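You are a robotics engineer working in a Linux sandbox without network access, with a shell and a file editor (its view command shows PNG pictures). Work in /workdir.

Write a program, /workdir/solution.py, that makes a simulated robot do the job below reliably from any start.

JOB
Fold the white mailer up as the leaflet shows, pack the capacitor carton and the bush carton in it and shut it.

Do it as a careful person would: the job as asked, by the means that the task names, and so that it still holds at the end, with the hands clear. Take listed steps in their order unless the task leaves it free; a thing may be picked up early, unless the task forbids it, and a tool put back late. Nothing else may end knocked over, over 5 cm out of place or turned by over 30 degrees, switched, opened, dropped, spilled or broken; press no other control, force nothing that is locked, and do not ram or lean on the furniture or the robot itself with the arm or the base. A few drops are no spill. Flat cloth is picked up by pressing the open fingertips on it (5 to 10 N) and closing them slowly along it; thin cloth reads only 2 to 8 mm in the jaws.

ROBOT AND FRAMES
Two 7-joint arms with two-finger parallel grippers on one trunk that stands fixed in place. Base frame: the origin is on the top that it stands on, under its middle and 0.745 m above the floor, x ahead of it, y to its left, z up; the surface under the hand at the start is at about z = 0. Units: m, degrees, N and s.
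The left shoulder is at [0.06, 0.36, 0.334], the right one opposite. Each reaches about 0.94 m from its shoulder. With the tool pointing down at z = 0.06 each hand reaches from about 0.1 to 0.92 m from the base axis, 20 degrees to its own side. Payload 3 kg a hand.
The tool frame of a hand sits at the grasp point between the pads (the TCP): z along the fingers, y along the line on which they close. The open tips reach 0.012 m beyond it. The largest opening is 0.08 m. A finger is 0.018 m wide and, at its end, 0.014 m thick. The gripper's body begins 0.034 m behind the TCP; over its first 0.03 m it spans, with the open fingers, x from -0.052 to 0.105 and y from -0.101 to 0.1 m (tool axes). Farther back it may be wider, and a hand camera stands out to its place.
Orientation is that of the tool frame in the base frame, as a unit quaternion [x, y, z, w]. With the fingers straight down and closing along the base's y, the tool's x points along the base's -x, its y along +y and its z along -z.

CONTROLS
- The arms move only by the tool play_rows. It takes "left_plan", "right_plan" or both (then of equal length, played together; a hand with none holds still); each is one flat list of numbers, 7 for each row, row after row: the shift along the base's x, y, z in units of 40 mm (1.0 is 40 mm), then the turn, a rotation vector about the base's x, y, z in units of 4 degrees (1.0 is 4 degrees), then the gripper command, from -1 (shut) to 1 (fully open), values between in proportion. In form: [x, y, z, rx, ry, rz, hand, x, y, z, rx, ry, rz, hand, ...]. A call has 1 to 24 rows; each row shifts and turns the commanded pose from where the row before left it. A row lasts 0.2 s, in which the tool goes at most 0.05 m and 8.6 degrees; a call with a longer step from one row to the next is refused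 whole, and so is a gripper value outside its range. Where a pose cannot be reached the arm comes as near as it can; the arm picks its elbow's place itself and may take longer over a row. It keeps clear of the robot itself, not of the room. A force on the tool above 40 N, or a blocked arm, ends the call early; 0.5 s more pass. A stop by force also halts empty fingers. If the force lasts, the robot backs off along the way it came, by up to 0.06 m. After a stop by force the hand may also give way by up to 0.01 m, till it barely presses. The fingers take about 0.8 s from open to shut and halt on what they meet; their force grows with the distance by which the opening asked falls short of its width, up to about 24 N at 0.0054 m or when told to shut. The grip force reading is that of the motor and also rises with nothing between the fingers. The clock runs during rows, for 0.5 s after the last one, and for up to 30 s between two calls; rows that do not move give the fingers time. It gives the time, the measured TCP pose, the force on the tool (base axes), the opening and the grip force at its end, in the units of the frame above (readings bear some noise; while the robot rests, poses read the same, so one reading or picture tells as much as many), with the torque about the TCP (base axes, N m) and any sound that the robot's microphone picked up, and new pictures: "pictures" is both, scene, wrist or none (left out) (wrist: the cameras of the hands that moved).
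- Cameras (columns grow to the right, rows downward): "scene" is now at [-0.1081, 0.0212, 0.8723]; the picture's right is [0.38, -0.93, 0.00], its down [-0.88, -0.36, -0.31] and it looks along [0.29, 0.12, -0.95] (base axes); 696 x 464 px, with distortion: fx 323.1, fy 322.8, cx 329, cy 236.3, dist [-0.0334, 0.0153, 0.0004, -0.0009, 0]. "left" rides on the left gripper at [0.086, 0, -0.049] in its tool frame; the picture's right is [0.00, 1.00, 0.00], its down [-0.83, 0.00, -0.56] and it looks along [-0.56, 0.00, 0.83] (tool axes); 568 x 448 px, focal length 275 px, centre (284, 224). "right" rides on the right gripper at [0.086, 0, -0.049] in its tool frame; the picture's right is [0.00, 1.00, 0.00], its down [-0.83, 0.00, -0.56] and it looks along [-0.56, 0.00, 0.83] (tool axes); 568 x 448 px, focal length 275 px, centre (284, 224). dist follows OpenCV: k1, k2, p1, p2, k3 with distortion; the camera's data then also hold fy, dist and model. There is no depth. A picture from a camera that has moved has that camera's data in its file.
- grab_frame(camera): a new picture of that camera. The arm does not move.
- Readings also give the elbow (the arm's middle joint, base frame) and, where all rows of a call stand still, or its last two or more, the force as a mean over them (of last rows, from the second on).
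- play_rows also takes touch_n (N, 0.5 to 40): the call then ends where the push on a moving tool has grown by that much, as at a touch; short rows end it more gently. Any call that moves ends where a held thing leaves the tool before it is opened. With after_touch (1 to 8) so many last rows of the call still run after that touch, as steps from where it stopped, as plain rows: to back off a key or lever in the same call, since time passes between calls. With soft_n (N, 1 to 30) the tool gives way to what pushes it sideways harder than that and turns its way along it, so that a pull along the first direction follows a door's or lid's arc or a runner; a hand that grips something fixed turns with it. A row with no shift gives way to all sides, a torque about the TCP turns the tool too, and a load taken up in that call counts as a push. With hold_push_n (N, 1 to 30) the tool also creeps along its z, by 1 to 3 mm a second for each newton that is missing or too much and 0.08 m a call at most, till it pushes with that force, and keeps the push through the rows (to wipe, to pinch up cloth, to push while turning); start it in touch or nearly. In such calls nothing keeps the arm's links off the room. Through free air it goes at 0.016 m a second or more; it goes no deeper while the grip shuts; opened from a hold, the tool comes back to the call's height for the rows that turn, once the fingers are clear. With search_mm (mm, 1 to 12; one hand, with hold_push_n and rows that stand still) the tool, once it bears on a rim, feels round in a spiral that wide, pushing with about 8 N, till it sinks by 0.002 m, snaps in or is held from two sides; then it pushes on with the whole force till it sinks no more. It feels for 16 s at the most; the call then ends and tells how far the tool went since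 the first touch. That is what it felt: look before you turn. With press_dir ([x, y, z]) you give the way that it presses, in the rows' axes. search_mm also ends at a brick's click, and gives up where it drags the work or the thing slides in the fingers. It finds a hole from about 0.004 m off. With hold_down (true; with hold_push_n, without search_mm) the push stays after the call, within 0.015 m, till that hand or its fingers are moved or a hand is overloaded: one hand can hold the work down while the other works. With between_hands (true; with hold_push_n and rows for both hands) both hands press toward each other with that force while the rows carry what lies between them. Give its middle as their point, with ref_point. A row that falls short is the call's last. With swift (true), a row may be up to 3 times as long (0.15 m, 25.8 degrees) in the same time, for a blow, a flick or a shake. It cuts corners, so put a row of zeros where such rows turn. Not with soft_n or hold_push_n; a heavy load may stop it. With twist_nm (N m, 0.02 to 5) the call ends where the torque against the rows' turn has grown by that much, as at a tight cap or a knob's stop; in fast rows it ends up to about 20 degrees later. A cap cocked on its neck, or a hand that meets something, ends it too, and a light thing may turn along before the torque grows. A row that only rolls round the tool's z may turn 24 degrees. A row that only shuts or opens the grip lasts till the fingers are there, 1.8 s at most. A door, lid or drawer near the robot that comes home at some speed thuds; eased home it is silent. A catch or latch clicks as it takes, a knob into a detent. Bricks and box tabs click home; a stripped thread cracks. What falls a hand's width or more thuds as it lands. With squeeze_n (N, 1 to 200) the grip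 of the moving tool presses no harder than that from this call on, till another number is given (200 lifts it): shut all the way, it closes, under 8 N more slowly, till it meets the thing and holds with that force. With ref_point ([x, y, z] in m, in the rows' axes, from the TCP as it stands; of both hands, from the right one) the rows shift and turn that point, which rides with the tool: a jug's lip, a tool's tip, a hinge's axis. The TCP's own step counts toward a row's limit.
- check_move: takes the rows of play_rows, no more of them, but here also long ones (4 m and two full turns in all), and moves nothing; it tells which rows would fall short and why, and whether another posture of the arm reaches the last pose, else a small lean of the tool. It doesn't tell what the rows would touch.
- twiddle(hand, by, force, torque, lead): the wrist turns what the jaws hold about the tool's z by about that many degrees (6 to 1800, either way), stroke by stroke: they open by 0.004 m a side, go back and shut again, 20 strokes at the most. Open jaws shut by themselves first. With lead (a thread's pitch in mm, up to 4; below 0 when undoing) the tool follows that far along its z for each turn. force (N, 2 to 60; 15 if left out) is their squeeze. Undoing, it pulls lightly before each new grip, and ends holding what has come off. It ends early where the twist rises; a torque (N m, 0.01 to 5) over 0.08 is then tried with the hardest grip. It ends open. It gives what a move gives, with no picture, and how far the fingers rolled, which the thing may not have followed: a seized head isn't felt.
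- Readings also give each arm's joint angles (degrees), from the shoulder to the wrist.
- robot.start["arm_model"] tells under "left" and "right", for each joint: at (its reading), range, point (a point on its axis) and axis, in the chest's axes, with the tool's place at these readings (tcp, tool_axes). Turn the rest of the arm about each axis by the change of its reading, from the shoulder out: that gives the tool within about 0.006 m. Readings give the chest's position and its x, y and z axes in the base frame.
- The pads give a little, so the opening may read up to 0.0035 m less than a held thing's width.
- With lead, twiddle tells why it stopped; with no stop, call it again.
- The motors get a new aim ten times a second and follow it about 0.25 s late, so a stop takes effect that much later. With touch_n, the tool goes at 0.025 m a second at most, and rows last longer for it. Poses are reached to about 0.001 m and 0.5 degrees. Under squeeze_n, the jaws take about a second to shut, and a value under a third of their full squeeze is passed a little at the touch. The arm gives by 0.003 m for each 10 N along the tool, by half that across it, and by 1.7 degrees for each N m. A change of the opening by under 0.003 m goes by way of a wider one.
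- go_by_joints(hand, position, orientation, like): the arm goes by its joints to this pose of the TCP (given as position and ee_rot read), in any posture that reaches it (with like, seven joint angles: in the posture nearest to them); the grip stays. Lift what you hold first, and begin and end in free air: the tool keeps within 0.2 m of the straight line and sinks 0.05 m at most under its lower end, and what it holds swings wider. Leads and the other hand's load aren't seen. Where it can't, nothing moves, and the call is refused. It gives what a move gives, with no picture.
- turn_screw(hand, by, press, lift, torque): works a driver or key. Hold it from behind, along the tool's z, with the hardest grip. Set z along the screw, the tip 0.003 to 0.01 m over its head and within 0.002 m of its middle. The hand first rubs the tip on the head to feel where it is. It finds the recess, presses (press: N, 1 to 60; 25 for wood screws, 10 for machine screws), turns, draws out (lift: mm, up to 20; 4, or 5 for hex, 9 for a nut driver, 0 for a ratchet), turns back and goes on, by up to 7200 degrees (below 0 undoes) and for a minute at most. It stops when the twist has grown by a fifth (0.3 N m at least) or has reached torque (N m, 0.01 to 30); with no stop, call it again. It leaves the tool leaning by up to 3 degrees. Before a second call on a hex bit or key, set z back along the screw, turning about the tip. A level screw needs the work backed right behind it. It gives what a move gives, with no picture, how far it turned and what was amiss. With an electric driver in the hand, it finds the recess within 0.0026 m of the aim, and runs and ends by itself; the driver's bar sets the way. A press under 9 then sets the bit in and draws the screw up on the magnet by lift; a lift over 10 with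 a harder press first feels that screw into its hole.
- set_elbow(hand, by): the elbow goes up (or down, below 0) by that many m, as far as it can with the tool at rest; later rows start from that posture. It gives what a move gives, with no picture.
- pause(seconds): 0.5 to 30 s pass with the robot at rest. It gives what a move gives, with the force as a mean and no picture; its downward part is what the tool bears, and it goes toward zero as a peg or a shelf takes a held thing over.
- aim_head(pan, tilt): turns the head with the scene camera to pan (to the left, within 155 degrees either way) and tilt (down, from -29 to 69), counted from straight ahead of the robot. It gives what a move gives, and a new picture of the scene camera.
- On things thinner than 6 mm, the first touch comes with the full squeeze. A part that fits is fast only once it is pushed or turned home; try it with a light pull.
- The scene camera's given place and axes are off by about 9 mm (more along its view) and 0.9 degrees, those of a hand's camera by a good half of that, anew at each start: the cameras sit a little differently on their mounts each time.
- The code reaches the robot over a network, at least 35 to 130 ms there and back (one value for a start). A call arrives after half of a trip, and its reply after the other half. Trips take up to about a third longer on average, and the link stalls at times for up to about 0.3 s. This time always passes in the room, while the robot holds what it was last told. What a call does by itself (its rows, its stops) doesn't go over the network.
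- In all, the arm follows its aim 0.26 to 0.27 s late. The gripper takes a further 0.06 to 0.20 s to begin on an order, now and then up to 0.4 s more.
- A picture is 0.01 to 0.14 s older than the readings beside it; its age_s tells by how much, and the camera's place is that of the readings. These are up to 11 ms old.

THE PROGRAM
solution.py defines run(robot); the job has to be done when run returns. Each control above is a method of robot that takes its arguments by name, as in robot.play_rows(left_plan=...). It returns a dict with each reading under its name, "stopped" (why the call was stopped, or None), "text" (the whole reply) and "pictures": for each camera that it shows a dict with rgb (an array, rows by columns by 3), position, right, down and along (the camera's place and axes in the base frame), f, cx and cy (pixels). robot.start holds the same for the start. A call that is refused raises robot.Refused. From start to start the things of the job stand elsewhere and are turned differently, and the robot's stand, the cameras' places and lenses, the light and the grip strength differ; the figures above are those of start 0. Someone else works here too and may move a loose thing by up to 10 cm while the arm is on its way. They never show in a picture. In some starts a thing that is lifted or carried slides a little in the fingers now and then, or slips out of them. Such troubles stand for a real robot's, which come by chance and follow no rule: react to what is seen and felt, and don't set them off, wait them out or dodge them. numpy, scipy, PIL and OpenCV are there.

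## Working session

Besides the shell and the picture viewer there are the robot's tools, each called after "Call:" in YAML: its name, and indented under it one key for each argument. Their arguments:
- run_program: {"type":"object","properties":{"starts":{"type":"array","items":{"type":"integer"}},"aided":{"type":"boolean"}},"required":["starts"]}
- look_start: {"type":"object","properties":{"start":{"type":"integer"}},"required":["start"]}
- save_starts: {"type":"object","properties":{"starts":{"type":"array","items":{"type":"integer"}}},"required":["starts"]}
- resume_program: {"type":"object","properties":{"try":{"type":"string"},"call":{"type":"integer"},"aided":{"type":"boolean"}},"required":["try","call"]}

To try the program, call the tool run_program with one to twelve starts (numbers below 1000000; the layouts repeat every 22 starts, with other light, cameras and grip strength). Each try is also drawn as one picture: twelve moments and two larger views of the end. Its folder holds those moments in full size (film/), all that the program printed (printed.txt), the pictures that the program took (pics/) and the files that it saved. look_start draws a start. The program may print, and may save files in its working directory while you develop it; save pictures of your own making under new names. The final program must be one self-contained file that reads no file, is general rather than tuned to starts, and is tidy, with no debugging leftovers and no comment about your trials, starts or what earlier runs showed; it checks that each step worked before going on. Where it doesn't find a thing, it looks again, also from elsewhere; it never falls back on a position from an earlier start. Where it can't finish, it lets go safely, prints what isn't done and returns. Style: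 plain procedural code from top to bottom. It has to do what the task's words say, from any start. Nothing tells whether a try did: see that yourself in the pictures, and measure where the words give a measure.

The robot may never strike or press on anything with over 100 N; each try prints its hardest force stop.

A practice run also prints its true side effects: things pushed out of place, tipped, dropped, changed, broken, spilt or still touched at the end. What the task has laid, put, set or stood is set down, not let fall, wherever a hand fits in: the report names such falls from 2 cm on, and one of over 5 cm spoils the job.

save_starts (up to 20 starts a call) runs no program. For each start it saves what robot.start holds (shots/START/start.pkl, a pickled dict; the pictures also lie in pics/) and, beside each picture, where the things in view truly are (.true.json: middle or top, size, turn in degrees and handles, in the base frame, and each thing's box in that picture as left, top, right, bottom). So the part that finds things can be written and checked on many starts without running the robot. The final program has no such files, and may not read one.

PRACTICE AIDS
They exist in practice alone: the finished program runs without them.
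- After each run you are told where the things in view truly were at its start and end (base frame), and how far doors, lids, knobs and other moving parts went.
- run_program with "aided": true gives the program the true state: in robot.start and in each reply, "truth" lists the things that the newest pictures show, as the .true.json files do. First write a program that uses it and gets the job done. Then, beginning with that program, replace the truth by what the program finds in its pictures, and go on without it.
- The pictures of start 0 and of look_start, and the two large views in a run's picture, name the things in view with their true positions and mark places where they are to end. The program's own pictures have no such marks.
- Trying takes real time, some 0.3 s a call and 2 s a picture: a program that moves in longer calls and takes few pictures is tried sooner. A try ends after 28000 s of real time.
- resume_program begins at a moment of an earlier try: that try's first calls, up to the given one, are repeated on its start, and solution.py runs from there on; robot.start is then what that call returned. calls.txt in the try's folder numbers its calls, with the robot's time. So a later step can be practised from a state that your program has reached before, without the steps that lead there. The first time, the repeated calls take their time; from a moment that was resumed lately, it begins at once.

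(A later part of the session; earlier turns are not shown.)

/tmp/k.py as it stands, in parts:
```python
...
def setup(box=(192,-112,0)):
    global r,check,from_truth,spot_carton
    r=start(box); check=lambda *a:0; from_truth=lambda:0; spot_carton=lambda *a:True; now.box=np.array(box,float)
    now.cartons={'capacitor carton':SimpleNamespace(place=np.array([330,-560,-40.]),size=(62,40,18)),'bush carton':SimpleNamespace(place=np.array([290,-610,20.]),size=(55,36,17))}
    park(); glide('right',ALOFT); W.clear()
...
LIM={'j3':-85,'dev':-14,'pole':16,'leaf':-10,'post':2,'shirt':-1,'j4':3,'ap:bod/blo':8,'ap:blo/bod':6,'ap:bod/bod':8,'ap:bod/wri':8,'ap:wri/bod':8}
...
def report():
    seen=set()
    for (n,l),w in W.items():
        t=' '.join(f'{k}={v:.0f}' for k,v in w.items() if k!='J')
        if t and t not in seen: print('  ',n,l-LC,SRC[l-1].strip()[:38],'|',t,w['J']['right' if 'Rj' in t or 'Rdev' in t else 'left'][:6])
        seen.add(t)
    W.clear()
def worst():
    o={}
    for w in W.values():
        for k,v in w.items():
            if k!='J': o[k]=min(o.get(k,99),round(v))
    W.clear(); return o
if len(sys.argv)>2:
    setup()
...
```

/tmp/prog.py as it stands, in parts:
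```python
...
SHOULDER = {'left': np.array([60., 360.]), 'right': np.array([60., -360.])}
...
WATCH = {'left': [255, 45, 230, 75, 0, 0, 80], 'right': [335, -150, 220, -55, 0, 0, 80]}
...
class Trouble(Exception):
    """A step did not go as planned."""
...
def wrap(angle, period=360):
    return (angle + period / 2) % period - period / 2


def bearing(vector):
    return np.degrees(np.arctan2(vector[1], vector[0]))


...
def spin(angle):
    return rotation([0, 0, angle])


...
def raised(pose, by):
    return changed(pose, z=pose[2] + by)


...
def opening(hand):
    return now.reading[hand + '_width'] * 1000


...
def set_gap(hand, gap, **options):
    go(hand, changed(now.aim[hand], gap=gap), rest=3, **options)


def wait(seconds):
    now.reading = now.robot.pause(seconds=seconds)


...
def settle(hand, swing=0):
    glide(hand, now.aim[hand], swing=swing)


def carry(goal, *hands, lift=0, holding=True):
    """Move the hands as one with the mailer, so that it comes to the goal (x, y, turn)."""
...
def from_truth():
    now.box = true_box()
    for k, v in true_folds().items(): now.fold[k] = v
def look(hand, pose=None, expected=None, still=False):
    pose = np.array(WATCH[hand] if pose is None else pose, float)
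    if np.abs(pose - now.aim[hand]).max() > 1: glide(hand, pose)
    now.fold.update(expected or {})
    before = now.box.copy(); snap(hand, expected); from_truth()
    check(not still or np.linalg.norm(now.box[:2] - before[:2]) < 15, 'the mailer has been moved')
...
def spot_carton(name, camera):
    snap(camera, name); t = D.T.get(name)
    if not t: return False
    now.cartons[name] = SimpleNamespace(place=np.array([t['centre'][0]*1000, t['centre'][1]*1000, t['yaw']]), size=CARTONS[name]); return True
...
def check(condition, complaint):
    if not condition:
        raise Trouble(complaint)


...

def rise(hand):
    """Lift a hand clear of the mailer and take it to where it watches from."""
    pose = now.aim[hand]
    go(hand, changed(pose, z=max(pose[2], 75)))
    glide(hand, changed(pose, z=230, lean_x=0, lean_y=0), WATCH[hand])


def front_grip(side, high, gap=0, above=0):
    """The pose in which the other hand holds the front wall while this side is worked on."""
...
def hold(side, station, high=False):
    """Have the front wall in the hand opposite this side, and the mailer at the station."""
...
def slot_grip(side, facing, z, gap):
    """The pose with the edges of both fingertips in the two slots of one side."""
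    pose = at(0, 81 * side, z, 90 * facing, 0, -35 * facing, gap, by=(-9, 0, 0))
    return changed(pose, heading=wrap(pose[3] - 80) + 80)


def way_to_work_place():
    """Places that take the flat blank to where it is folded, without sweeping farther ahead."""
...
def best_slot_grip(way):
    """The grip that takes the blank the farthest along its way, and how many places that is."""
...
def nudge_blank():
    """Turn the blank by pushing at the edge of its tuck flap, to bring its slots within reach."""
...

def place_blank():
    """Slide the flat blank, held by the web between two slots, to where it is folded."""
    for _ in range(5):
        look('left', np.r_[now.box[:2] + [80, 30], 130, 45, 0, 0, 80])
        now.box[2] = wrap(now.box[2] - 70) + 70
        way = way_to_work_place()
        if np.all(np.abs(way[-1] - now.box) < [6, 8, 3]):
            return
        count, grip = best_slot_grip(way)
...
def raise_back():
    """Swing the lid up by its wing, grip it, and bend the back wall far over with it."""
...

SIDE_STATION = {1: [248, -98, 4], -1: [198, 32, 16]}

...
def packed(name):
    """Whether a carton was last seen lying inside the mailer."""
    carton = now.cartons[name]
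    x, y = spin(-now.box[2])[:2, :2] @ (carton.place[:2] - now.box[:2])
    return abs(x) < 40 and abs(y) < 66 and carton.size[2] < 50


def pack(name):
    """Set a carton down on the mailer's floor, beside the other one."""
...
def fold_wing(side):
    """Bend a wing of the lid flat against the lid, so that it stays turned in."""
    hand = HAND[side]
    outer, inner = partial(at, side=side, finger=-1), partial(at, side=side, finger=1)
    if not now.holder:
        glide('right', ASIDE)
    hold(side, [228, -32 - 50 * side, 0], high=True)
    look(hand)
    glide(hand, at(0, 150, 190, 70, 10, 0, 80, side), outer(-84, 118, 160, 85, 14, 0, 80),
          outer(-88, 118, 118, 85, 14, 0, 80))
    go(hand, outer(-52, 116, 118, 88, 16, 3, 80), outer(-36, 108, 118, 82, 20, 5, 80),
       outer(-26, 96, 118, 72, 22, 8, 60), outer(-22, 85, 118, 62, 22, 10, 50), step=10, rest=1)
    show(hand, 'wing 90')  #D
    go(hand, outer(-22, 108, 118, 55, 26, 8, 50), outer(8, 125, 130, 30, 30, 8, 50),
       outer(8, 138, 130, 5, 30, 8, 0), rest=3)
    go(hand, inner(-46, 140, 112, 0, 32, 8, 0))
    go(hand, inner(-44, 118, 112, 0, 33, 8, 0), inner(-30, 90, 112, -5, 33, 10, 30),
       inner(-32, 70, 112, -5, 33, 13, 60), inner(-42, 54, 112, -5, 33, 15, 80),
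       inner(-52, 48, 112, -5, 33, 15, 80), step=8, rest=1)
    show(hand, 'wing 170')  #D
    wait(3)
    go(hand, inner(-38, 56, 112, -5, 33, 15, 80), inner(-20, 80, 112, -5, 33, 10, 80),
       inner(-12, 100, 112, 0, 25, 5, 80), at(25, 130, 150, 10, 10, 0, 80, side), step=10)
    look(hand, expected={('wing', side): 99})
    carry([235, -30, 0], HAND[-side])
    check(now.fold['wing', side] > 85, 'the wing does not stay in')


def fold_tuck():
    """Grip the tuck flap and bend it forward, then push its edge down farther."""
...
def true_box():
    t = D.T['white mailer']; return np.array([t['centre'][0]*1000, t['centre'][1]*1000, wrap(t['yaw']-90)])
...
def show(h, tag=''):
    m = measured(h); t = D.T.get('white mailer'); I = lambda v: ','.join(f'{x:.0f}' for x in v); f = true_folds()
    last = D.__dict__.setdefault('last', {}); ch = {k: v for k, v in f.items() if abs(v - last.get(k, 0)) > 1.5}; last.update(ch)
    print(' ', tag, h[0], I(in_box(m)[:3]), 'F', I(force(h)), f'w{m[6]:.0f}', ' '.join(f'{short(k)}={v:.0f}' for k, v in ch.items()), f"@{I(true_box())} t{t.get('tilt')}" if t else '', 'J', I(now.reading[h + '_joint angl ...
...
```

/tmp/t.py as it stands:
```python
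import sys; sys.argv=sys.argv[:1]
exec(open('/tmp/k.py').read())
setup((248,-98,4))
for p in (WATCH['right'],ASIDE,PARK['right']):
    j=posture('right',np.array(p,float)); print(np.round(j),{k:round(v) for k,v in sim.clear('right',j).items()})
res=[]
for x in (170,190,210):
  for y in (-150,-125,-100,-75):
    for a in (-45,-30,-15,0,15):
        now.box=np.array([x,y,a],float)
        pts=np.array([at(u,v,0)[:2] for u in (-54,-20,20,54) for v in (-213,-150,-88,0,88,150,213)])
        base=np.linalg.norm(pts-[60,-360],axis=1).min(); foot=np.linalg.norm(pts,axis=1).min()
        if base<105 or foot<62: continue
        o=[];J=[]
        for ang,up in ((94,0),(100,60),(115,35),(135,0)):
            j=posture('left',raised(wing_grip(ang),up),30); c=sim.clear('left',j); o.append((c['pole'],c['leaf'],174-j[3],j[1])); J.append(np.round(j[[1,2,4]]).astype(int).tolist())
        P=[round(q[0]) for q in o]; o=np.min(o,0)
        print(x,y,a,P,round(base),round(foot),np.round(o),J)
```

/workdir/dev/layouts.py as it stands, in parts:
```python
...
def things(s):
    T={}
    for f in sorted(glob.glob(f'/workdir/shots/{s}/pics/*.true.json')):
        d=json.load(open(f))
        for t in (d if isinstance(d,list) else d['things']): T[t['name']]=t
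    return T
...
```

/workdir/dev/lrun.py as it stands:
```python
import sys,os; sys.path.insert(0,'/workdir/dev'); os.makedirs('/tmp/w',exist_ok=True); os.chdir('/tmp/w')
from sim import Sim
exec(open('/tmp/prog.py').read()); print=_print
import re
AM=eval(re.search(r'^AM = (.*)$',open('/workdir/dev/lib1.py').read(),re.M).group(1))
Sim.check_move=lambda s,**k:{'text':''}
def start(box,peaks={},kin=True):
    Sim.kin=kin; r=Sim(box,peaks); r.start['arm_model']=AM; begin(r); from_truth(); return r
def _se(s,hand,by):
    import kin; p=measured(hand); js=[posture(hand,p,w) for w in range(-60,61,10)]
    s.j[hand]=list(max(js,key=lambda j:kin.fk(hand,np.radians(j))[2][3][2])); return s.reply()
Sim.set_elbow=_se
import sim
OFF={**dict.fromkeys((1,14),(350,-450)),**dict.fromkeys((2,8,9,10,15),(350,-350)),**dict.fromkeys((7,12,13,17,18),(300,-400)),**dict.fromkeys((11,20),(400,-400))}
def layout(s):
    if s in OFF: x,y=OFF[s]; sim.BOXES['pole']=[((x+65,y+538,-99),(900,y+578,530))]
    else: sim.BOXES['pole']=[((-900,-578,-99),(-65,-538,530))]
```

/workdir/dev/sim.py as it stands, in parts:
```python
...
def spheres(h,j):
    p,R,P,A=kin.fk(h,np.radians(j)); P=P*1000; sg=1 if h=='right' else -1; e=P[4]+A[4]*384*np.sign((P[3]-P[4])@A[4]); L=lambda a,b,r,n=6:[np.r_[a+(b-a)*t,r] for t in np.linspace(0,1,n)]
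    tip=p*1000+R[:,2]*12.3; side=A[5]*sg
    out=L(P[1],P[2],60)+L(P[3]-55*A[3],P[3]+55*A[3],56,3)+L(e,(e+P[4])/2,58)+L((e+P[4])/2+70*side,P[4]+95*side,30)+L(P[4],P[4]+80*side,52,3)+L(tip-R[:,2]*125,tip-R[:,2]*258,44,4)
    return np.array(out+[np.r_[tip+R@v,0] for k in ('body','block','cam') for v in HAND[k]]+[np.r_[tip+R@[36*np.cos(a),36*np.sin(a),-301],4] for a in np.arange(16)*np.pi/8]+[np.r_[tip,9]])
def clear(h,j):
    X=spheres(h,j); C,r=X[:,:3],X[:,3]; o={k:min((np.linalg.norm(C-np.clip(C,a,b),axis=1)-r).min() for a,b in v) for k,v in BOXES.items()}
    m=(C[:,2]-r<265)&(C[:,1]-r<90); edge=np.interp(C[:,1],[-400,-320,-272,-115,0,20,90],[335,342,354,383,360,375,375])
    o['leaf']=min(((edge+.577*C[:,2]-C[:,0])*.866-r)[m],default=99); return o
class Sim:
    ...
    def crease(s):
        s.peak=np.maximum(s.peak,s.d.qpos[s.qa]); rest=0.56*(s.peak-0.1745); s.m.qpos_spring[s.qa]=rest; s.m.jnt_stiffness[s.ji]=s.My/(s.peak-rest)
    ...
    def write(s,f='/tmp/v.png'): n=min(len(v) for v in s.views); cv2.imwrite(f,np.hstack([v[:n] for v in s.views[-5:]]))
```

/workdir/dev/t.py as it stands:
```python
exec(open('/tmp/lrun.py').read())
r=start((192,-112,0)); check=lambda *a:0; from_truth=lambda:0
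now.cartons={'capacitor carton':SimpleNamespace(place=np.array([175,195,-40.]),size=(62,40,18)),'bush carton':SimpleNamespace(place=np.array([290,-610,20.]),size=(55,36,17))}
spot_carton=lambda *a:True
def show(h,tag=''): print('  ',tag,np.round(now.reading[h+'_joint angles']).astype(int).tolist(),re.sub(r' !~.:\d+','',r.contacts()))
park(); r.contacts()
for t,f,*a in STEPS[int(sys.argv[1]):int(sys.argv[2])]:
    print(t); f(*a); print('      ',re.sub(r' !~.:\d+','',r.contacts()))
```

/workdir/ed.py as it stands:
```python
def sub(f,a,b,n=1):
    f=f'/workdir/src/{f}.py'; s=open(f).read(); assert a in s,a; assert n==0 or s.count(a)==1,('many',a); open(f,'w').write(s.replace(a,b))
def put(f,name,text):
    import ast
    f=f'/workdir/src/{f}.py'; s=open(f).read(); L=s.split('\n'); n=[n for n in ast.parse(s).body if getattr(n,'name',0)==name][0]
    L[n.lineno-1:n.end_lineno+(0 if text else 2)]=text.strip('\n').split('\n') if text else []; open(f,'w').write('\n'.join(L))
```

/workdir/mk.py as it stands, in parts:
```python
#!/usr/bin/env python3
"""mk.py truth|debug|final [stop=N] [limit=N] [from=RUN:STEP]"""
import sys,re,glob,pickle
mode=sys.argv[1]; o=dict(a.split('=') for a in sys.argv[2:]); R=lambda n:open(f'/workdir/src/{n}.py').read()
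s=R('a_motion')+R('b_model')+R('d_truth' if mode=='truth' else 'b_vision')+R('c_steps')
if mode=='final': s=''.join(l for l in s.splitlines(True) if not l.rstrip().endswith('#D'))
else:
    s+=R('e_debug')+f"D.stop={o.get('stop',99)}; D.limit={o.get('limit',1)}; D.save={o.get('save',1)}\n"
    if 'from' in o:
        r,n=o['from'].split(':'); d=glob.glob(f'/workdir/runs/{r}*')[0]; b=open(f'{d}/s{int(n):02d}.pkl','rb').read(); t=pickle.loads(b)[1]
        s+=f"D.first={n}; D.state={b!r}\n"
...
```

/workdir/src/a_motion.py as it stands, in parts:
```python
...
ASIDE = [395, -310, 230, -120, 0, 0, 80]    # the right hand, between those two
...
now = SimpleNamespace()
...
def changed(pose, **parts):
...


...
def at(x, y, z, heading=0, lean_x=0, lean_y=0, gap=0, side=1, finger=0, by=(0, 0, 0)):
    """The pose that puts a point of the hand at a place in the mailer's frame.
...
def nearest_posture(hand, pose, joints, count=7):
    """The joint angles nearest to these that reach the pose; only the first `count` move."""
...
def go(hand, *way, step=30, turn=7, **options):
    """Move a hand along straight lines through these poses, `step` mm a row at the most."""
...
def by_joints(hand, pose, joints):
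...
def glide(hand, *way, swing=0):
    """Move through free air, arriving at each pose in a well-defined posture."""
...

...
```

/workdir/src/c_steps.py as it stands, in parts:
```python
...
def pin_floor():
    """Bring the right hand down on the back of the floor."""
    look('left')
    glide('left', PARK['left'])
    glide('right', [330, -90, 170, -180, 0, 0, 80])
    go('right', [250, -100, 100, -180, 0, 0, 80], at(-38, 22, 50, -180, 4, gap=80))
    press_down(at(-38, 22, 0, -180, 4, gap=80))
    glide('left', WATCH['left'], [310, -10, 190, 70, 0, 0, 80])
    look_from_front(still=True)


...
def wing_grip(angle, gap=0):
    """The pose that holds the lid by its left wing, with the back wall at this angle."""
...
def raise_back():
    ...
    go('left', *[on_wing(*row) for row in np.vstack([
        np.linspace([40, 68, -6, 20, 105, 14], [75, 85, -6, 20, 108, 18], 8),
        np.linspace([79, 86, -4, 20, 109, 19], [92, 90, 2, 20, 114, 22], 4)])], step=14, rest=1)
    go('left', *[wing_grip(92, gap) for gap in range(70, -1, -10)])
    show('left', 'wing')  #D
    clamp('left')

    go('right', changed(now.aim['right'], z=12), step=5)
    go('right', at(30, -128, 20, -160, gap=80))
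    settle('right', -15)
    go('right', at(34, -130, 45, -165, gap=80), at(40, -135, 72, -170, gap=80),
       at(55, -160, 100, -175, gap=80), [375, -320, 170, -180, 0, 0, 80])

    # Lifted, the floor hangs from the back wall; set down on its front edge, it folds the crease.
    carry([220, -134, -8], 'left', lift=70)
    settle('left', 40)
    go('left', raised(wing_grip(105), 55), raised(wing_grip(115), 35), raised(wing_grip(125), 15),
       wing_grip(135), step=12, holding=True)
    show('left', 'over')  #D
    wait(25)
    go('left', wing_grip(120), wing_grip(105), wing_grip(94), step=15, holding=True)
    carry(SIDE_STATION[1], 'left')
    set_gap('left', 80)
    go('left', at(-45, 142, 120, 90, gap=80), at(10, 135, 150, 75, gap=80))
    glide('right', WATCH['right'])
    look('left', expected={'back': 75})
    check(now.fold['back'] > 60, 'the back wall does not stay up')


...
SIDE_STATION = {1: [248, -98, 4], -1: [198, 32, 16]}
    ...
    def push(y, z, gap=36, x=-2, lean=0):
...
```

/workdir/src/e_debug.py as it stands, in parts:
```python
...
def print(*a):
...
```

```bash
cd /workdir && sed -i 's/for x in (170,190,210)/for x in (170,185)/; s/for y in (-150,-125,-100,-75)/for y in (-210,-195,-180)/; s/for a in (-45,-30,-15,0,15)/for a in (10,15,20)/; s/base<105/base<85/' /tmp/t.py; python3 /tmp/t.py | tail -n +4
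cat > /tmp/t2.py <<'E'
import sys; sys.argv=sys.argv[:1]
exec(open('/tmp/k.py').read())
setup((293,-123,0))
lid=np.array([at(-50,y,z)[:3] for y in np.arange(-125,126,6) for z in np.arange(60,212,6) if abs(y)<=(72 if z>160 else 125 if 100<z<138 else 95)])
g0=Sim.gaps
def g(s):
    g0(s); X=sim.spheres('right',s.j['right']); T.append((np.linalg.norm(X[:,None,:3]-lid,axis=2).min(1)-X[:,3]).min())
Sim.gaps=g
def ready():
    global T; T=[]
    p=at(28, -124, 0, -160, -3.8, -1.4, 80); by_joints('right',p,nearest_posture('right',p,[56,27,-44,166,-63,-21,57])); W.clear(); T.clear()
def st(t): print(t,np.round(r.j['right']),round(min(T)),worst()); T.clear()
for sw in ((-60,-50,-30),(-60,-30,-10),(-45,-20,0)):
    ready()
    go('right', changed(now.aim['right'], z=12), step=5); st('up')
    glide('right',at(26,-126,28,-160,5,0,80),swing=sw[0]); st('a')
    glide('right',at(24,-135,70,-160,16,0,80),swing=sw[1]); st('b')
    glide('right',at(70,-165,120,-150,12,0,80),swing=sw[2]); st('c')
    glide('right',ASIDE); st('d')
ready(); go('right', changed(now.aim['right'], z=12), step=5)
for p in (at(26,-126,28,-160,5,0,80),at(24,-135,70,-160,16,0,80),at(70,-165,100,-150,16,0,80)): go('right',p); st('rows')
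glide('right',ASIDE); st('d')
E
python3 /tmp/t2.py
```

```text
170 -210 15 [227, 226, 144, 56] 95 65 [56. 94. 21. -2.] [[9, -6, 30], [-2, 0, 35], [8, 67, 70], [17, 17, 84]]
170 -195 15 [227, 216, 135, 46] 97 63 [46. 92. 18. -5.] [[7, -2, 30], [-5, -15, 32], [8, 80, 71], [16, 18, 84]]
170 -180 10 [211, 196, 114, 31] 86 82 [31. 80. 15. -8.] [[6, 33, 31], [-8, -19, 35], [-7, -86, 67], [16, 18, 76]]
170 -180 15 [225, 206, 127, 33] 99 64 [33. 89. 15. -7.] [[6, 3, 30], [-7, -12, 32], [-7, -86, 73], [15, 19, 84]]
185 -210 10 [204, 205, 125, 38] 98 95 [38. 72. 21. -2.] [[9, 16, 31], [-2, -1, 41], [8, 59, 63], [19, 15, 74]]
185 -210 15 [219, 216, 133, 44] 108 80 [44. 81. 21. -2.] [[9, -1, 30], [-2, 0, 36], [8, 64, 68], [18, 16, 81]]
185 -210 20 [235, 225, 146, 53] 115 68 [53. 92. 21. -1.] [[10, -17, 29], [-1, 0, 29], [9, 64, 74], [17, 16, 90]]
185 -195 10 [204, 196, 113, 26] 98 95 [26. 69. 18. -5.] [[7, 25, 31], [-5, -28, 35], [7, 73, 64], [18, 16, 74]]
185 -195 15 [219, 205, 123, 36] 112 78 [36. 79. 18. -4.] [[7, 3, 30], [-4, -20, 33], [8, 76, 69], [17, 17, 81]]
185 -195 20 [235, 215, 137, 40] 122 63 [40. 89. 18. -3.] [[9, -16, 29], [-3, 0, 30], [8, 76, 76], [15, 17, 90]]
185 -180 10 [202, 185, 102, 19] 101 97 [19. 67. 16. -8.] [[6, 37, 31], [-8, -21, 35], [7, 89, 65], [17, 17, 74]]
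185 -180 15 [213, 194, 114, 27] 114 79 [27. 76. 16. -7.] [[6, 11, 30], [-7, -15, 33], [-7, -89, 70], [15, 18, 81]]
up [ 56.  23. -45. 167. -65. -19.  58.] 9 {}
a [-31.  13.  39. 168. -47.  10.  34.] 8 {}
b [ 95. -12. -83. 167. -16.  31.   9.] 9 {}
c [ 42. -12. -32. 164.  -7.  38. -13.] 34 {}
d [  8. -30.  -0. 163.  -0.  47. -52.] 66 {}
up [ 56.  23. -45. 167. -65. -19.  58.] 9 {}
a [-31.  13.  39. 168. -47.  10.  34.] 8 {}
b [ 90.  -8. -75. 167.  -8.  31.   3.] 9 {}
c [ 26. -11. -15. 164.  -0.  38. -18.] 32 {}
d [  8. -30.  -0. 163.  -0.  47. -52.] 66 {}
up [ 56.  23. -45. 167. -65. -19.  58.] 9 {}
a [-23.  11.  33. 169. -38.   8.  28.] 8 {}
b [ 86.  -7. -70. 167.  -3.  30.  -0.] 8 {}
c [ 17. -10.  -4. 164.   3.  38. -20.] 32 {}
d [  8. -30.  -0. 163.  -0.  47. -52.] 67 {}
rows [-16.  10.  28. 170. -31.   7.  23.] 9 {}
rows [-50.  -7.  75. 166.  25.  33. -20.] 21 {}
rows [-52. -10.  68. 160.  20.  41. -33.] 46 {}
d [  8. -30.  -0. 163.  -0.  47. -52.] 68 {}
```

```bash
cd /workdir && python3 - <<'E'
from ed import *
s=open('src/c_steps.py').read()
a=s.index("    go('right', at(30, -128, 20, -160, gap=80))\n"); b=s.index("    look('left', expected={'back': 75})")
s=s[:a]+"""    go('right', at(26, -126, 28, -160, 5, 0, 80), at(24, -135, 70, -160, 16, 0, 80),
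       at(70, -165, 100, -150, 16, 0, 80))
    glide('right', ASIDE)

    # Lifted, the floor hangs from the back wall; set down on its front edge, it folds the crease.
    carry([180, -205, 15], 'left', lift=4)
    settle('left', 30)
    go('left', raised(wing_grip(92), 70), step=12, holding=True)
    go('left', raised(wing_grip(105), 55), raised(wing_grip(115), 35), raised(wing_grip(125), 15),
       wing_grip(135), step=12, holding=True)
    show('left', 'over')  #D
    wait(25)
    go('left', wing_grip(120), wing_grip(105), raised(wing_grip(94), 4), step=15, holding=True)
    for now.box in np.linspace(now.box, SIDE_STATION[1], 4):
        glide('left', raised(wing_grip(94), 4), swing=25)
    go('left', wing_grip(94), step=3, holding=True)
    set_gap('left', 80)
    go('left', at(-45, 142, 120, 90, gap=80), at(10, 135, 150, 75, gap=80))
"""+s[b:]
open('src/c_steps.py','w').write(s)
E
./mk.py truth out=/tmp/prog.py; python3 /tmp/k.py 7 20 2>&1 | grep -v Rleaf| cut -c1-170
```

```text
7 raising the back wall
   raise_back 292 settle('left', 30) | Lpost=-52 [114, 9, -23, 153, 28, -1]
   raise_back 294 go('left', raised(wing_grip(105), 55), | Lpost=-10 Lj3=-117 Lpole=-20 Lshelf=-17 [160, -67, -117, 146, -47, 14]
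   raise_back 297 wait(25) | Lpole=-11 Lshelf=-17 Lj3=-117 [160, -67, -117, 146, -47, 14]
   raise_back 298 go('left', wing_grip(120), wing_grip(1 | Lpole=-32 Lshelf=-2 Lj3=-117 [164, -88, -94, 148, -109, 73]
   raise_back 300 glide('left', raised(wing_grip(94), 4) | Lpole=-36 Lshelf=0 Lj3=-117 Ldev=-168 Lpost=-52 [134, -12, -64, 169, 30, -2]
8 folding the left ears
   hold 37 glide(hand, grip(50, 130) + np.r_[spin | Rj3=-86 [-58, 10, 86, 169, -17, 12]
   fold_ears 322 glide(hand, back(74, 117, 80, -7, -4,  | Lpole=9 [63, 17, -11, 155, -2, 6]
   fold_ears 323 go(hand, back(51, 119, 27, -5, -2, 0,  | Lpole=16 [62, 17, -3, 153, 5, 10]
   fold_ears 332 go(hand, pad(-66, 121, 27, 60, 12, 20, | Lpole=12 [11, 28, 41, 153, -24, 3]
9 raising the left wall
10 rolling the left wall in
   roll_side 395 glide(hand, push(175, 130, 4, 30, -6), | Lpole=6 [52, 0, 0, 163, -9, 22]
   roll_side 416 go(hand, push(53, 85)) | Lj4=0 [73, -8, 10, 174, 6, 14]
   roll_side 418 carry([175, -25, 0], holder, hand) | Lj4=2 [66, -5, 3, 170, 1, 14]
11 folding the right ears
   hold 37 glide(hand, grip(50, 130) + np.r_[spin | Ldev=-18 Lj3=-90 [4, 14, 46, 155, -14, 14]
   hold 42 carry(station, hand) | Lpole=14 [28, 13, 16, 171, -23, -6]
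   fold_ears 335 go(hand, pad(-17, 100, 27, 5, 12, 10,  | Rj3=-89 [-39, 7, 89, 166, 6, 27]
12 raising the right wall
13 rolling the right wall in
14 packing the capacitor carton
   pack 559 carry([235, -45, -12], 'left') | Lpole=7 [13, 25, 33, 148, -31, 13]
15 packing the bush carton
   lower 553 hop('right', pose, posture_with_roll(' | Rj3=-89 [126, -13, -79, 160, -30, 25]
16 folding the right wing
17 folding the left wing
   hold 37 glide(hand, grip(50, 130) + np.r_[spin | gap:blo/bul=14 [58, -24, 0, 158, 0, 46]
   fold_wing 601 go(hand, outer(-52, 116, 118, 88, 16,  | gap:bod/blo=7 [114, 6, -54, 150, 48, 40]
   fold_wing 604 go(hand, outer(-22, 108, 118, 55, 26,  | gap:bod/blo=7 Lpole=-4 [106, -5, -58, 155, 32, 47]
   fold_wing 606 go(hand, inner(-46, 140, 112, 0, 32, 8 | Lpole=3 [110, -6, -56, 160, 39, 43]
   fold_wing 607 go(hand, inner(-44, 118, 112, 0, 33, 8 | Lpole=15 [113, 6, -52, 153, 63, 47]
   fold_wing 612 go(hand, inner(-38, 56, 112, -5, 33, 1 | Lpole=10 [98, -13, -45, 158, -2, 37]
18 folding the tuck flap
   fold_tuck 635 go('left', gripped(0, -68, 80), step=1 | gap:blo/bul=14 [73, -20, -3, 167, 6, 23]
   fold_tuck 638 go('left', gripped(20, -62), gripped(4 | Lpole=-3 [83, -1, -32, 147, 44, 67]
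   fold_tuck 640 go('left', gripped(18, -60)) | Lpole=13 [84, -16, -22, 160, 25, 37]
   fold_tuck 642 go('left', gripped(0, -55, 80, 70)) | gap:blo/bul=12 [74, -28, -7, 164, 1, 35]
19 shutting the lid
   shut 673 go('right', rear(-64, 176, 15), on_lid | Rpost=1 [54, -47, 0, 158, 0, 69]
```

```bash
cd /workdir && cat > /tmp/t.py <<'E'
import sys; sys.argv=sys.argv[:1]
exec(open('/tmp/k.py').read())
import layouts
C=[]
for s in range(22):
    for n,t in layouts.things(s).items():
        if 'carton' in n and -600<t['centre'][1]*1000<0: C.append((s,*np.round(np.array(t['centre'][:2])*1000).astype(int).tolist()))
print(C)
LIM.update(pole=60,post=30)
def variant(fn,*pairs):
    src=re.search(r'def %s\(.*?\n\n\n'%fn,open('/tmp/prog.py').read(),re.S); n=open('/tmp/prog.py').read()[:src.start()].count('\n'); src=src.group(0)
    for a,b in pairs: assert a in src,a; src=src.replace(a,b)
    exec('\n'*n+src,globals())
for st in ([210,-210,0],[220,-215,0],[205,-205,-5],[215,-190,-10],[225,-220,5]):
  for sw in (10,30):
    setup((293,-123,0)); glide('left',WATCH['left']); glide('right',ASIDE)
    variant('raise_back',('[180, -205, 15]',str(st)),("settle('left', 30)",f"settle('left', {sw})"),("    glide('right', ASIDE)\n","    glide('right', ASIDE); W.clear()\n"),("    for now.box in","    print(st,sw,worst(),end=' | ')\n    for now.box in")); raise_back(); print(worst())
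E
python3 /tmp/t.py
```

```text
[(1, 134, -583), (2, 358, -537), (2, 259, -539), (8, 313, -525), (9, 329, -519), (10, 238, -570), (11, 289, -556), (11, 200, -568), (12, 184, -593), (13, 145, -562), (13, 279, -517), (15, 313, -474), (17, 282, -594), (20, 384, -581)]
[210, -210, 0] 10 {'Lpost': -24, 'Lpole': -12} | {'Lpost': -13, 'Lj3': -86}
[210, -210, 0] 30 {'Lpost': -24, 'Lpole': 37} | {'Lpost': -12, 'Lj3': -86}
[220, -215, 0] 10 {'Lpost': -14, 'Lpole': -14} | {'Lpost': -2, 'Ldev': -15, 'Lj3': -89}
[220, -215, 0] 30 {'Lpost': -14, 'Lpole': 35} | {'Lpost': -2, 'Ldev': -15, 'Lj3': -89}
[205, -205, -5] 10 {'Lpost': -26, 'Lj3': -91, 'Lpole': -44} | {'Lpost': -1}
[205, -205, -5] 30 {'Lpost': -13, 'Lpole': 4} | {'Lpost': -1}
[215, -190, -10] 10 {'Lpole': -58, 'Lpost': 14, 'Lj3': -128} | {'Lpost': 20}
[215, -190, -10] 30 {'Lpole': -41, 'Lpost': 5} | {'Lpost': 20}
[225, -220, 5] 10 {'Lpost': -21, 'Lpole': 28} | {'Lpost': -12, 'Ldev': -21, 'Lj3': -93}
[225, -220, 5] 30 {'Lpost': -23, 'Lpole': 42} | {'Lpost': -12, 'Ldev': -21, 'Lj3': -93}
```

```bash
cd /workdir && python3 - <<'E'
from ed import *
s=open('src/c_steps.py').read()
a=s.index("    carry([180, -205, 15], 'left', lift=4)\n"); b=s.index("    go('left', wing_grip(94), step=3, holding=True)")
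s=s[:a]+"""    carry([180, -205, 15], 'left', lift=4)
    glide('left', *[raised(wing_grip(angle), lift) for angle, lift in (
        (94, 4), (94, 70), (105, 55), (115, 35), (125, 15))], swing=30)
    go('left', wing_grip(135), step=12, holding=True)
    show('left', 'over')  #D
    wait(25)
    go('left', wing_grip(120), wing_grip(105), raised(wing_grip(96), 4), step=15, holding=True)
    for now.box in np.linspace(now.box, SIDE_STATION[1], 4)[1:]:
        glide('left', raised(wing_grip(96), 4), swing=25)
"""+s[b:]
open('src/c_steps.py','w').write(s)
s=open('/tmp/k.py').read()
s=s.replace("if len(sys.argv)>2:","""def variant(fn,*pairs):
    src=re.search(r'def %s\\(.*?\\n\\n\\n'%fn,open('/tmp/prog.py').read(),re.S); n=open('/tmp/prog.py').read()[:src.start()].count('\\n'); src=src.group(0)
    for a,b in pairs: assert a in src,a; src=src.replace(a,b)
    exec('\\n'*n+src,globals())
if len(sys.argv)>2:""")
open('/tmp/k.py','w').write(s)
E
./mk.py truth out=/tmp/prog.py; cat > /tmp/t.py <<'E'
import sys; sys.argv=sys.argv[:1]
exec(open('/tmp/k.py').read())
LIM.update(pole=60,post=30,leaf=20,dev=-6)
for st in ([240,-205,-8],[230,-195,-12],[225,-180,-16],[235,-190,-8],[245,-210,-3]):
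  for sw in (10,25):
    setup((293,-123,0)); glide('left',WATCH['left']); glide('right',ASIDE)
    variant('raise_back',('[180, -205, 15]',str(st)),("swing=25",f"swing={sw}"),("swing=30",f"swing={sw}"),("    glide('right', ASIDE)\n","    glide('right', ASIDE); W.clear()\n"),("    for now.box in","    print(st,sw,worst(),end=' | ')\n    for now.box in")); raise_back(); print(worst())
E
python3 /tmp/t.py
```

```text
[240, -205, -8] 10 {'Lpole': 3, 'Lleaf': -11} | {'Ldev': -17, 'Lj3': -88}
[240, -205, -8] 25 {'Lpole': 16, 'Lleaf': -11} | {'Lj3': -90, 'Lpost': 28}
[230, -195, -12] 10 {'Lpole': 5, 'Lleaf': -10} | {'Ldev': -15}
[230, -195, -12] 25 {'Lpole': 17, 'Lleaf': -10} | {'Lpost': 28}
[225, -180, -16] 10 {'Lpole': 3, 'Ldev': -7, 'Lj3': -90, 'Lleaf': -14} | {'Lj3': -86, 'Ldev': -13}
[225, -180, -16] 25 {'Lpole': 15, 'Lleaf': -14} | {'Lpost': 28}
[235, -190, -8] 10 {'Lpole': 1, 'Lj3': -89, 'Ldev': -7, 'Lleaf': -9} | {'Ldev': -15}
[235, -190, -8] 25 {'Lpole': 13, 'Lleaf': -9} | {'Lpost': 28}
[245, -210, -3] 10 {'Lpole': 4, 'Lleaf': -5} | {'Ldev': -18, 'Lj3': -90}
[245, -210, -3] 25 {'Lpole': 17, 'Lleaf': -5} | {'Ldev': -13, 'Lj3': -91, 'Lpost': 28}
```

```bash
cd /workdir && python3 - <<'E'
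from ed import *
sub('c_steps',"""    glide('left', *[raised(wing_grip(angle), lift) for angle, lift in (
        (94, 4), (94, 70), (105, 55), (115, 35), (125, 15))], swing=30)
""","""    for angle, lift in ((94, 4), (94, 70), (105, 55), (115, 35), (125, 15)):
        glide('left', raised(wing_grip(angle), lift), swing=angle - 70)
""")
E
./mk.py truth out=/tmp/prog.py; cat > /tmp/t.py <<'E'
import sys; sys.argv=sys.argv[:1]
exec(open('/tmp/k.py').read())
LIM.update(pole=60,post=30,leaf=20,dev=-6)
for st in ([240,-205,-8],[230,-195,-12],[225,-200,-12],[230,-200,-7],[240,-210,-3]):
    setup((293,-123,0)); glide('left',WATCH['left']); glide('right',ASIDE)
    variant('raise_back',('[180, -205, 15]',str(st)),("    glide('right', ASIDE)\n","    glide('right', ASIDE); W.clear()\n"),("    for now.box in","    print(st,worst(),end=' | ')\n    for now.box in")); raise_back(); print(worst())
LIM.update(pole=30,post=5,leaf=-5,dev=-14)
for st in ([248,-98,4],[240,-92,4],[240,-100,8],[245,-108,8],[250,-112,4],[236,-96,12]):
    setup(st); glide('left',WATCH['left']); glide('right',ASIDE); W.clear(); SIDE_STATION[1]=st; print(st)
    for f in (fold_ears,raise_side,roll_side): f(1); print('    ',worst())
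E
python3 /tmp/t.py
```

```text
[240, -205, -8] {'Lpole': 39, 'Lleaf': -11} | {'Lj3': -90, 'Lpost': 28}
[230, -195, -12] {'Lpole': 40, 'Lleaf': -10} | {'Lpost': 28}
[225, -200, -12] {'Lpole': 45, 'Lleaf': -5} | {'Lpost': 28}
[230, -200, -7] {'Lpole': 42, 'Lpost': 29, 'Lleaf': -1} | {'Ldev': -6, 'Lpost': 28}
[240, -210, -3] {'Lpole': 42, 'Lpost': 26, 'Lleaf': -1} | {'Ldev': -13, 'Lj3': -90, 'Lpost': 28}
[248, -98, 4]
     {'Rj3': -86, 'Lpole': 9}
     {'Lpole': 23}
     {'Lpole': 6, 'Lj4': 0}
[240, -92, 4]
     {'Rj3': -87, 'Lpole': 10}
     {'Lpole': 25}
     {'Lpole': 7, 'Lj4': 0}
[240, -100, 8]
     {'Rj3': -87, 'Lpole': 13}
     {}
     {'Lpole': 16, 'Lj4': 0}
[245, -108, 8]
     {'Rj3': -88, 'Rleaf': -5, 'Lpole': 12}
     {'Rleaf': -5}
     {'Rleaf': -5, 'Lpole': 16, 'Lj4': 0}
[250, -112, 4]
     {'Rj3': -146, 'Rleaf': -8, 'Lpole': 11}
     {'Rleaf': -8, 'Rj3': -146, 'Lpole': 28}
     {'Rleaf': -8, 'Rj3': -146, 'Lpole': 12, 'Lj4': 0}
[236, -96, 12]
     {'Lpole': 14}
     {}
     {'Lpole': 23, 'Lj4': 0}
```

```bash
cd /workdir && python3 - <<'E'
from ed import *
sub('c_steps',"[180, -205, 15]","[228, -200, -9]")
sub('c_steps',"{1: [248, -98, 4],","{1: [236, -96, 12],")
E
./mk.py truth out=/tmp/prog.py; cat > /tmp/t.py <<'E'
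import sys; sys.argv=sys.argv[:1]
exec(open('/tmp/k.py').read())
LIM.update(pole=30,post=8,leaf=-5,dev=-14,j4=20)
for st in ([228,-82,0],[215,-82,8],[210,-75,0],[222,-90,12],[212,-85,14]):
    setup((235,-30,0)); glide('left',WATCH['left']); glide('right',ASIDE); W.clear()
    variant('fold_wing',('[228, -32 - 50 * side, 0]',str(st))); fold_wing(1); print(st,worst())
for st in ([250,-30,0],[235,-50,0],[250,-70,0],[240,-45,8],[225,-30,0],[245,-60,-10]):
    setup((235,-30,0)); glide('left',WATCH['left']); glide('right',ASIDE); W.clear()
    variant('fold_tuck',('[250, -30, 0]',str(st))); fold_tuck(); print(st,worst())
for st in ([235,-45,-12],[220,-40,-5],[215,-45,5]):
    setup((230,-45,0)); glide('left',WATCH['left']); glide('right',ASIDE); hold(-1,SIDE_STATION[-1]); W.clear(); now.latched={1}
    variant('pack',('[235, -45, -12]',str(st)),("    if spot_carton(name, 'right') and packed(name):","    if 1:")); pack('bush carton'); print(st,worst())
E
python3 /tmp/t.py
```

```text
[228, -82, 0] {'gap:blo/bul': 14, 'gap:bod/blo': 7, 'Lpole': -4}
[215, -82, 8] {'gap:blo/bul': 14, 'gap:bod/blo': 7, 'Lpole': -2, 'Lj3': -94}
[210, -75, 0] {'gap:blo/bul': 14, 'gap:bod/blo': 7, 'Lpole': -3}
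[222, -90, 12] {'gap:blo/bul': 14, 'gap:bod/blo': 7, 'Lpole': -2, 'Lj3': -96}
[212, -85, 14] {'gap:blo/bul': 14, 'Lj3': -99, 'gap:bod/blo': 7, 'Lpole': 8}
[250, -30, 0] {'gap:blo/bul': 12, 'Lpole': -3, 'Lpost': 8}
[235, -50, 0] {'gap:blo/bul': 7, 'Lpole': 20, 'Lpost': -10}
[250, -70, 0] {'gap:blo/bul': -1, 'Lpost': -17}
[240, -45, 8] {'gap:blo/bul': -1, 'Lpole': 9, 'Lpost': -18}
[225, -30, 0] {'gap:blo/bul': 14, 'Lpole': 14, 'Lpost': 1}
[245, -60, -10] {'gap:blo/bul': 14, 'Lpost': -1}
[235, -45, -12] {'Lpole': 7}
[220, -40, -5] {'Lpole': 16}
[215, -45, 5] {'Lpole': 22}
```

```bash
cd /workdir && python3 - <<'E'
from ed import *
sub('c_steps',"[235, -45, -12]","[215, -45, 5]")
sub('c_steps',"""outer(8, 125, 130, 30, 30, 8, 50),
       outer(8, 138, 130, 5, 30, 8, 0), rest=3)
    go(hand, inner(-46, 140, 112, 0, 32, 8, 0))""","""outer(8, 125, 130, 30, 30, 3, 50),
       outer(8, 138, 130, 5, 30, 0, 0), rest=3)
    go(hand, inner(-46, 140, 112, 0, 32, 2, 0))""")
sub('c_steps',"at(25, 130, 150, 10, 10, 0, 80, side), step=10)","at(25, 122, 150, 10, 10, 0, 80, side), step=10)")
E
./mk.py truth out=/tmp/prog.py; cat > /tmp/t.py <<'E'
import sys; sys.argv=sys.argv[:1]
exec(open('/tmp/k.py').read())
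LIM.update(pole=30,post=12,leaf=-5,dev=-14,j4=20)
for st in ([228,-82,0],[236,-100,0],[240,-100,-6],[245,-115,0]):
    setup((235,-30,0)); glide('left',WATCH['left']); glide('right',ASIDE); W.clear()
    variant('fold_wing',('[228, -32 - 50 * side, 0]',str(st))); fold_wing(1); print(st,worst())
for st in ([248,-48,-9],[245,-38,-10],[240,-35,-14],[250,-45,-14]):
    setup((235,-30,0)); glide('left',WATCH['left']); glide('right',ASIDE); W.clear()
    variant('fold_tuck',('[250, -30, 0]',str(st))); fold_tuck(); print(st,worst())
E
python3 /tmp/t.py; ./tx.py 115_start4 77 92 l; grep CHECK runs/115_start4/texts.txt | tail -42 | head -14 | cut -c1-250
```

```text
[228, -82, 0] {'gap:blo/bul': 14, 'gap:bod/blo': 4, 'Lpole': 6, 'gap:bod/wri': 6}
[236, -100, 0] {'gap:blo/bul': 14, 'gap:bod/blo': 4, 'gap:bod/wri': 6, 'Lpole': 8}
[240, -100, -6] {'gap:blo/bul': 14, 'Lpole': 2, 'gap:bod/blo': 4, 'gap:bod/wri': 6}
[245, -115, 0] {'gap:blo/bul': 14, 'Lpole': -18, 'gap:bod/blo': 4, 'gap:bod/wri': 6, 'Lshelf': 4, 'Lj3': -113, 'Ldev': -72}
[248, -48, -9] {'gap:blo/bul': 14, 'Lpost': 7}
[245, -38, -10] {'gap:blo/bul': 14, 'Lpole': 27}
[240, -35, -14] {'gap:blo/bul': 14}
[250, -45, -14] {'gap:blo/bul': 14}
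77.9 | l 212,34,182 F1,-0,-0 J64,-17,1,163,0,34,-96 E53,370,658 
79.1 | l 212,-11,162 F-0,0,0 J63,-6,4,156,1,31,-80 E76,312,657 
80.3 | l 211,-56,142 F1,-0,0 J64,3,6,148,-1,29,-64 E96,267,645 
87.0 | l 134,-168,106 F-0,-0,-0 J69,24,10,148,-7,-25,-185 E119,168,591 
88.5 | l 134,-167,51 F-1,0,0 J77,34,0,144,-12,-32,-179 E115,122,551 left hand out of reach, approached as far as the arm can: row 4 (row 4
90.1 | l 134,-167,51 F1,0,1 J77,34,0,144,-12,-32,-179 E115,122,551 
91.1 | l 135,-167,86 F0,0,0 J76,27,1,146,-14,-28,-178 E110,147,576 
CHECK [ 107. -122.    5.    7.  -35.   -5.   41.] left hand would fall short: row 1, 2, 3, 4, 5, 6, 7, 8, 9 (row 1: the arm would meet the other arm; short by 0.063 m and 25.0 degrees; no clear posture reaches the last pose from here; it does with th
CHECK [ 192. -200.    5.  -90.   -0.   35.   41.] left hand would fall short: row 2 (row 2: the arm would meet the robot's body; short by 0.014 m and 0.0 degrees; another posture of the arm reaches the last pose)
CHECK [ 213. -198.    5.  -76.   -8.   34.   41.] left hand would fall short: row 2 (row 2: the arm would meet the robot's body; short by 0.014 m and 0.0 degrees; another posture of the arm reaches the last pose)
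CHECK [ 233. -190.    5.  -62.  -16.   31.   41.] left hand would fall short: row 2 (row 2: the arm would meet the robot's body; short by 0.014 m and 0.0 degrees; another posture of the arm reaches the last pose)
CHECK [ 251. -178.    5.  -48.  -23.   26.   41.] left hand would fall short: row 2 (row 2: the arm would meet the robot's body; short by 0.014 m and 0.0 degrees; another posture of the arm reaches the last pose)
CHECK [ 265. -162.    5.  -34.  -29.   20.   41.] left hand would fall short: row 2 (row 2: the arm would meet the robot's body; short by 0.014 m and 0.0 degrees; another posture of the arm reaches the last pose)
CHECK [ 266. -143.    5.  -20.  -33.   12.   41.] left hand would fall short: row 2 (row 2: the arm would meet the robot's body; short by 0.014 m and 0.0 degrees; another posture of the arm reaches the last pose)
CHECK [ 268. -122.    5.   -6.  -35.    4.   41.] left hand would fall short: row 2 (row 2: the arm would meet the robot's body; short by 0.014 m and 0.0 degrees; another posture of the arm reaches the last pose)
CHECK [ 268. -101.    5.    7.  -35.   -5.   41.] left hand would fall short: row 2 (row 2: the arm would meet the robot's body; short by 0.014 m and 0.0 degrees; another posture of the arm reaches the last pose)
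CHECK [ 192.  -24.    5. -270.    0.  -35.   41.] left hand would fall short: row 9, 10, 11, 12, 13, 14, 15, 16 (row 9: joint 5, 6 at its end (1 is at the shoulder); short by 0.02 m and 15.0 degrees; another posture of the arm reaches the last pose)
CHECK [ 171.  -26.    5. -256.    8.  -34.   41.] left hand would fall short: row 9, 10, 11, 12, 13, 14, 15 (row 9: joint 5, 6 at its end (1 is at the shoulder); short by 0.02 m and 15.0 degrees; another posture of the arm reaches the last pose)
CHECK [ 151.  -34.    5. -242.   16.  -31.   41.] left hand would fall short: row 9, 10, 11, 12, 13, 14 (row 9: joint 5, 6 at its end (1 is at the shoulder); short by 0.02 m and 15.0 degrees; another posture of the arm reaches the last pose)
CHECK [ 133.  -46.    5. -228.   23.  -26.   41.] left hand would fall short: row 9, 10, 11, 12, 13 (row 9: joint 5, 6 at its end (1 is at the shoulder); short by 0.02 m and 15.0 degrees; another posture of the arm reaches the last pose)
CHECK [ 119.  -62.    5. -214.   29.  -20.   41.] left hand would fall short: row 9, 10, 11, 12 (row 9: joint 5, 6 at its end (1 is at the shoulder); short by 0.02 m and 15.0 degrees; another posture of the arm reaches the last pose)
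```

```bash
cd /workdir && python3 - <<'E'
from ed import *
sub('c_steps',"[250, -30, 0]","[242, -38, -13]")
put('c_steps','place_blank','''def slide_blank(grip, way):
    """Slide the flat blank along, held by the web between two slots, as far as the arm gets."""
    try:
        go('left', slot_grip(*grip, 90, 41))
        look('left', now.aim['left'], still=True)
        go('left', slot_grip(*grip, 7, 41), step=20)
        go('left', slot_grip(*grip, -.5, 41), step=1.5, rest=1)
        set_gap('left', 0, squeeze_n=200)
        show('left', 'slot')  #D
        check(27 < opening('left') < 36, 'the fingertips missed the slots')
        go('left', raised(now.aim['left'], .8))
        for place in way:
            carry(place, 'left')
    except Trouble as trouble:
        check('out of reach' in str(trouble), trouble)
    set_gap('left', 41)


def place_blank():
    """Bring the flat blank to where it is folded."""
    before = np.zeros(3)
    for _ in range(6):
        look('left', np.r_[now.box[:2] + [80, 30], 130, 45, 0, 0, 80])
        now.box[2] = wrap(now.box[2] - 70) + 70
        way = way_to_work_place()
        if np.all(np.abs(way[-1] - now.box) < [6, 8, 3]):
            return
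        stuck, before = np.abs(now.box - before).max() < 3, now.box.copy()
        count, grip = (0, None) if stuck else best_slot_grip(way)
        print('   slot', grip, count, len(way), now.box)  #D
        if grip:
            slide_blank(grip, way[:count])
        else:
            nudge_blank()
        go('left', raised(now.aim['left'], 8), step=3)
        go('left', changed(now.aim['left'], z=80))
    raise Trouble('the blank does not come to its place')
''')
put('c_steps','rise','''def rise(hand):
    """Lift a hand clear of the mailer and take it to where it watches from."""
    pose = now.aim[hand]
    outward = spin(bearing(pose[:2] - SHOULDER[hand]))[:2, 0]
    lean = pose[4:6] + outward * max(0, 330 - (pose[:2] + 4 * pose[4:6] - SHOULDER[hand]) @ outward) / 4
    go(hand, np.r_[pose[:2], max(pose[2], 75), pose[3], lean, pose[6]], step=15)
    glide(hand, changed((2 * now.aim[hand] + WATCH[hand]) / 3, z=210), WATCH[hand])
''')
sub('d_truth',"    now.box = true_box()\n","    b = true_box(); b[2] = now.box[2] + wrap(b[2] - now.box[2]); now.box = b\n")
E
./mk.py truth out=/tmp/prog.py; cat > /tmp/t.py <<'E'
import sys; sys.argv=sys.argv[:1]
exec(open('/tmp/k.py').read())
LIM.update(pole=30,post=12,leaf=-5,dev=-14,j4=20)
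for st in ([228,-82,0],[218,-88,10]):
    setup((235,-30,0)); glide('left',WATCH['left']); glide('right',ASIDE); W.clear()
    variant('fold_wing',('[228, -32 - 50 * side, 0]',str(st))); fold_wing(1); print(st); report()
E
python3 /tmp/t.py
```

```text
[228, -82, 0]
   hold 39 glide(hand, grip(50, 130) + np.r_[spin | gap:blo/bul=14 [58, -24, 0, 158, 0, 46]
   fold_wing 609 go(hand, outer(-52, 116, 118, 88, 16,  | gap:bod/blo=7 [114, 6, -54, 150, 48, 40]
   fold_wing 612 go(hand, outer(-22, 108, 118, 55, 26,  | Lpole=6 gap:bod/blo=4 gap:bod/wri=6 [107, -1, -57, 151, 27, 53]
   fold_wing 614 go(hand, inner(-46, 140, 112, 0, 32, 2 | Lpole=22 [110, -4, -55, 157, 34, 47]
   fold_wing 615 go(hand, inner(-44, 118, 112, 0, 33, 8 | Lpole=19 [112, 6, -52, 153, 63, 47]
   fold_wing 620 go(hand, inner(-38, 56, 112, -5, 33, 1 | Lpole=10 [99, -12, -45, 157, 0, 37]
   fold_wing 622 look(hand, expected={('wing', side): 9 | Lpole=25 [58, -24, 0, 158, 0, 46]
[218, -88, 10]
   hold 39 glide(hand, grip(50, 130) + np.r_[spin | gap:blo/bul=14 [58, -24, 0, 158, 0, 46]
   fold_wing 609 go(hand, outer(-52, 116, 118, 88, 16,  | gap:bod/blo=7 [136, 5, -70, 153, 57, 35]
   fold_wing 612 go(hand, outer(-22, 108, 118, 55, 26,  | gap:bod/blo=4 gap:bod/wri=6 Lpole=24 [123, -15, -71, 158, 19, 42]
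   fold_wing 615 go(hand, inner(-44, 118, 112, 0, 33, 8 | Lj3=-96 [157, -27, -96, 161, 36, 16]
   fold_wing 620 go(hand, inner(-38, 56, 112, -5, 33, 1 | Lj3=-95 Lpole=15 [101, -15, -43, 161, -2, 34]
```

```bash
cd /workdir && python3 - <<'E'
from ed import *
sub('c_steps',"""outer(8, 125, 130, 30, 30, 3, 50),
       outer(8, 138, 130, 5, 30, 0, 0), rest=3)""","""outer(0, 126, 130, 30, 28, 6, 50),
       outer(0, 138, 130, 5, 28, 1, 0), rest=3)""")
sub('c_steps',"""inner(-20, 80, 112, -5, 33, 10, 80),
       inner(-12, 100, 112, 0, 25, 5, 80)""","""inner(-24, 80, 112, -5, 30, 9, 80),
       inner(-14, 100, 112, 0, 23, 4, 80)""")
sub('c_steps',"[228, -32 - 50 * side, 0]","[225 - 3 * side, -32 - 50 * side, 0]")
E
./mk.py truth out=/tmp/prog.py; python3 /tmp/k.py 7 20 2>&1 | grep -v Rleaf| cut -c1-170;  ./mk.py truth limit=2
```

```text
7 raising the back wall
8 folding the left ears
   fold_ears 330 glide(hand, back(74, 117, 80, -7, -4,  | Lpole=14 [70, 15, -14, 159, -2, 5]
9 raising the left wall
10 rolling the left wall in
   roll_side 424 go(hand, push(53, 85)) | Lj4=0 [70, -8, 14, 174, 8, 14]
   roll_side 426 carry([175, -25, 0], holder, hand) | Lj4=3 [62, -5, 8, 170, 3, 14]
11 folding the right ears
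   hold 39 glide(hand, grip(50, 130) + np.r_[spin | Ldev=-18 Lj3=-90 [4, 14, 46, 155, -14, 14]
   hold 44 carry(station, hand) | Lpole=14 [28, 13, 16, 171, -23, -6]
   fold_ears 343 go(hand, pad(-17, 100, 27, 5, 12, 10,  | Rj3=-89 [-39, 7, 89, 166, 6, 27]
12 raising the right wall
13 rolling the right wall in
14 packing the capacitor carton
15 packing the bush carton
   lower 561 hop('right', pose, posture_with_roll(' | Rj3=-89 [126, -13, -79, 160, -30, 25]
16 folding the right wing
17 folding the left wing
   hold 39 glide(hand, grip(50, 130) + np.r_[spin | gap:blo/bul=14 [58, -24, 0, 158, 0, 46]
   fold_wing 609 go(hand, outer(-52, 116, 118, 88, 16,  | gap:bod/blo=7 [114, 5, -53, 151, 48, 39]
18 folding the tuck flap
19 shutting the lid
   shut 681 go('right', rear(-64, 176, 15), on_lid | Rpost=1 [54, -47, 0, 158, 0, 69]
```

```bash
cd /workdir && python3 - <<'E'
from ed import *
sub('c_steps',"    go(hand, push(53, 85))\n","    go(hand, push(53, 55), push(53, 80, lean=-2))\n")
sub('c_steps',"""        look('left')
        glide('right', at(28, -124, 90,""","""        look('left')
        if now.fold['back'] > 60:
            return
        glide('right', at(28, -124, 90,""")
E
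./mk.py truth limit=2
```

```text
(no output)
```

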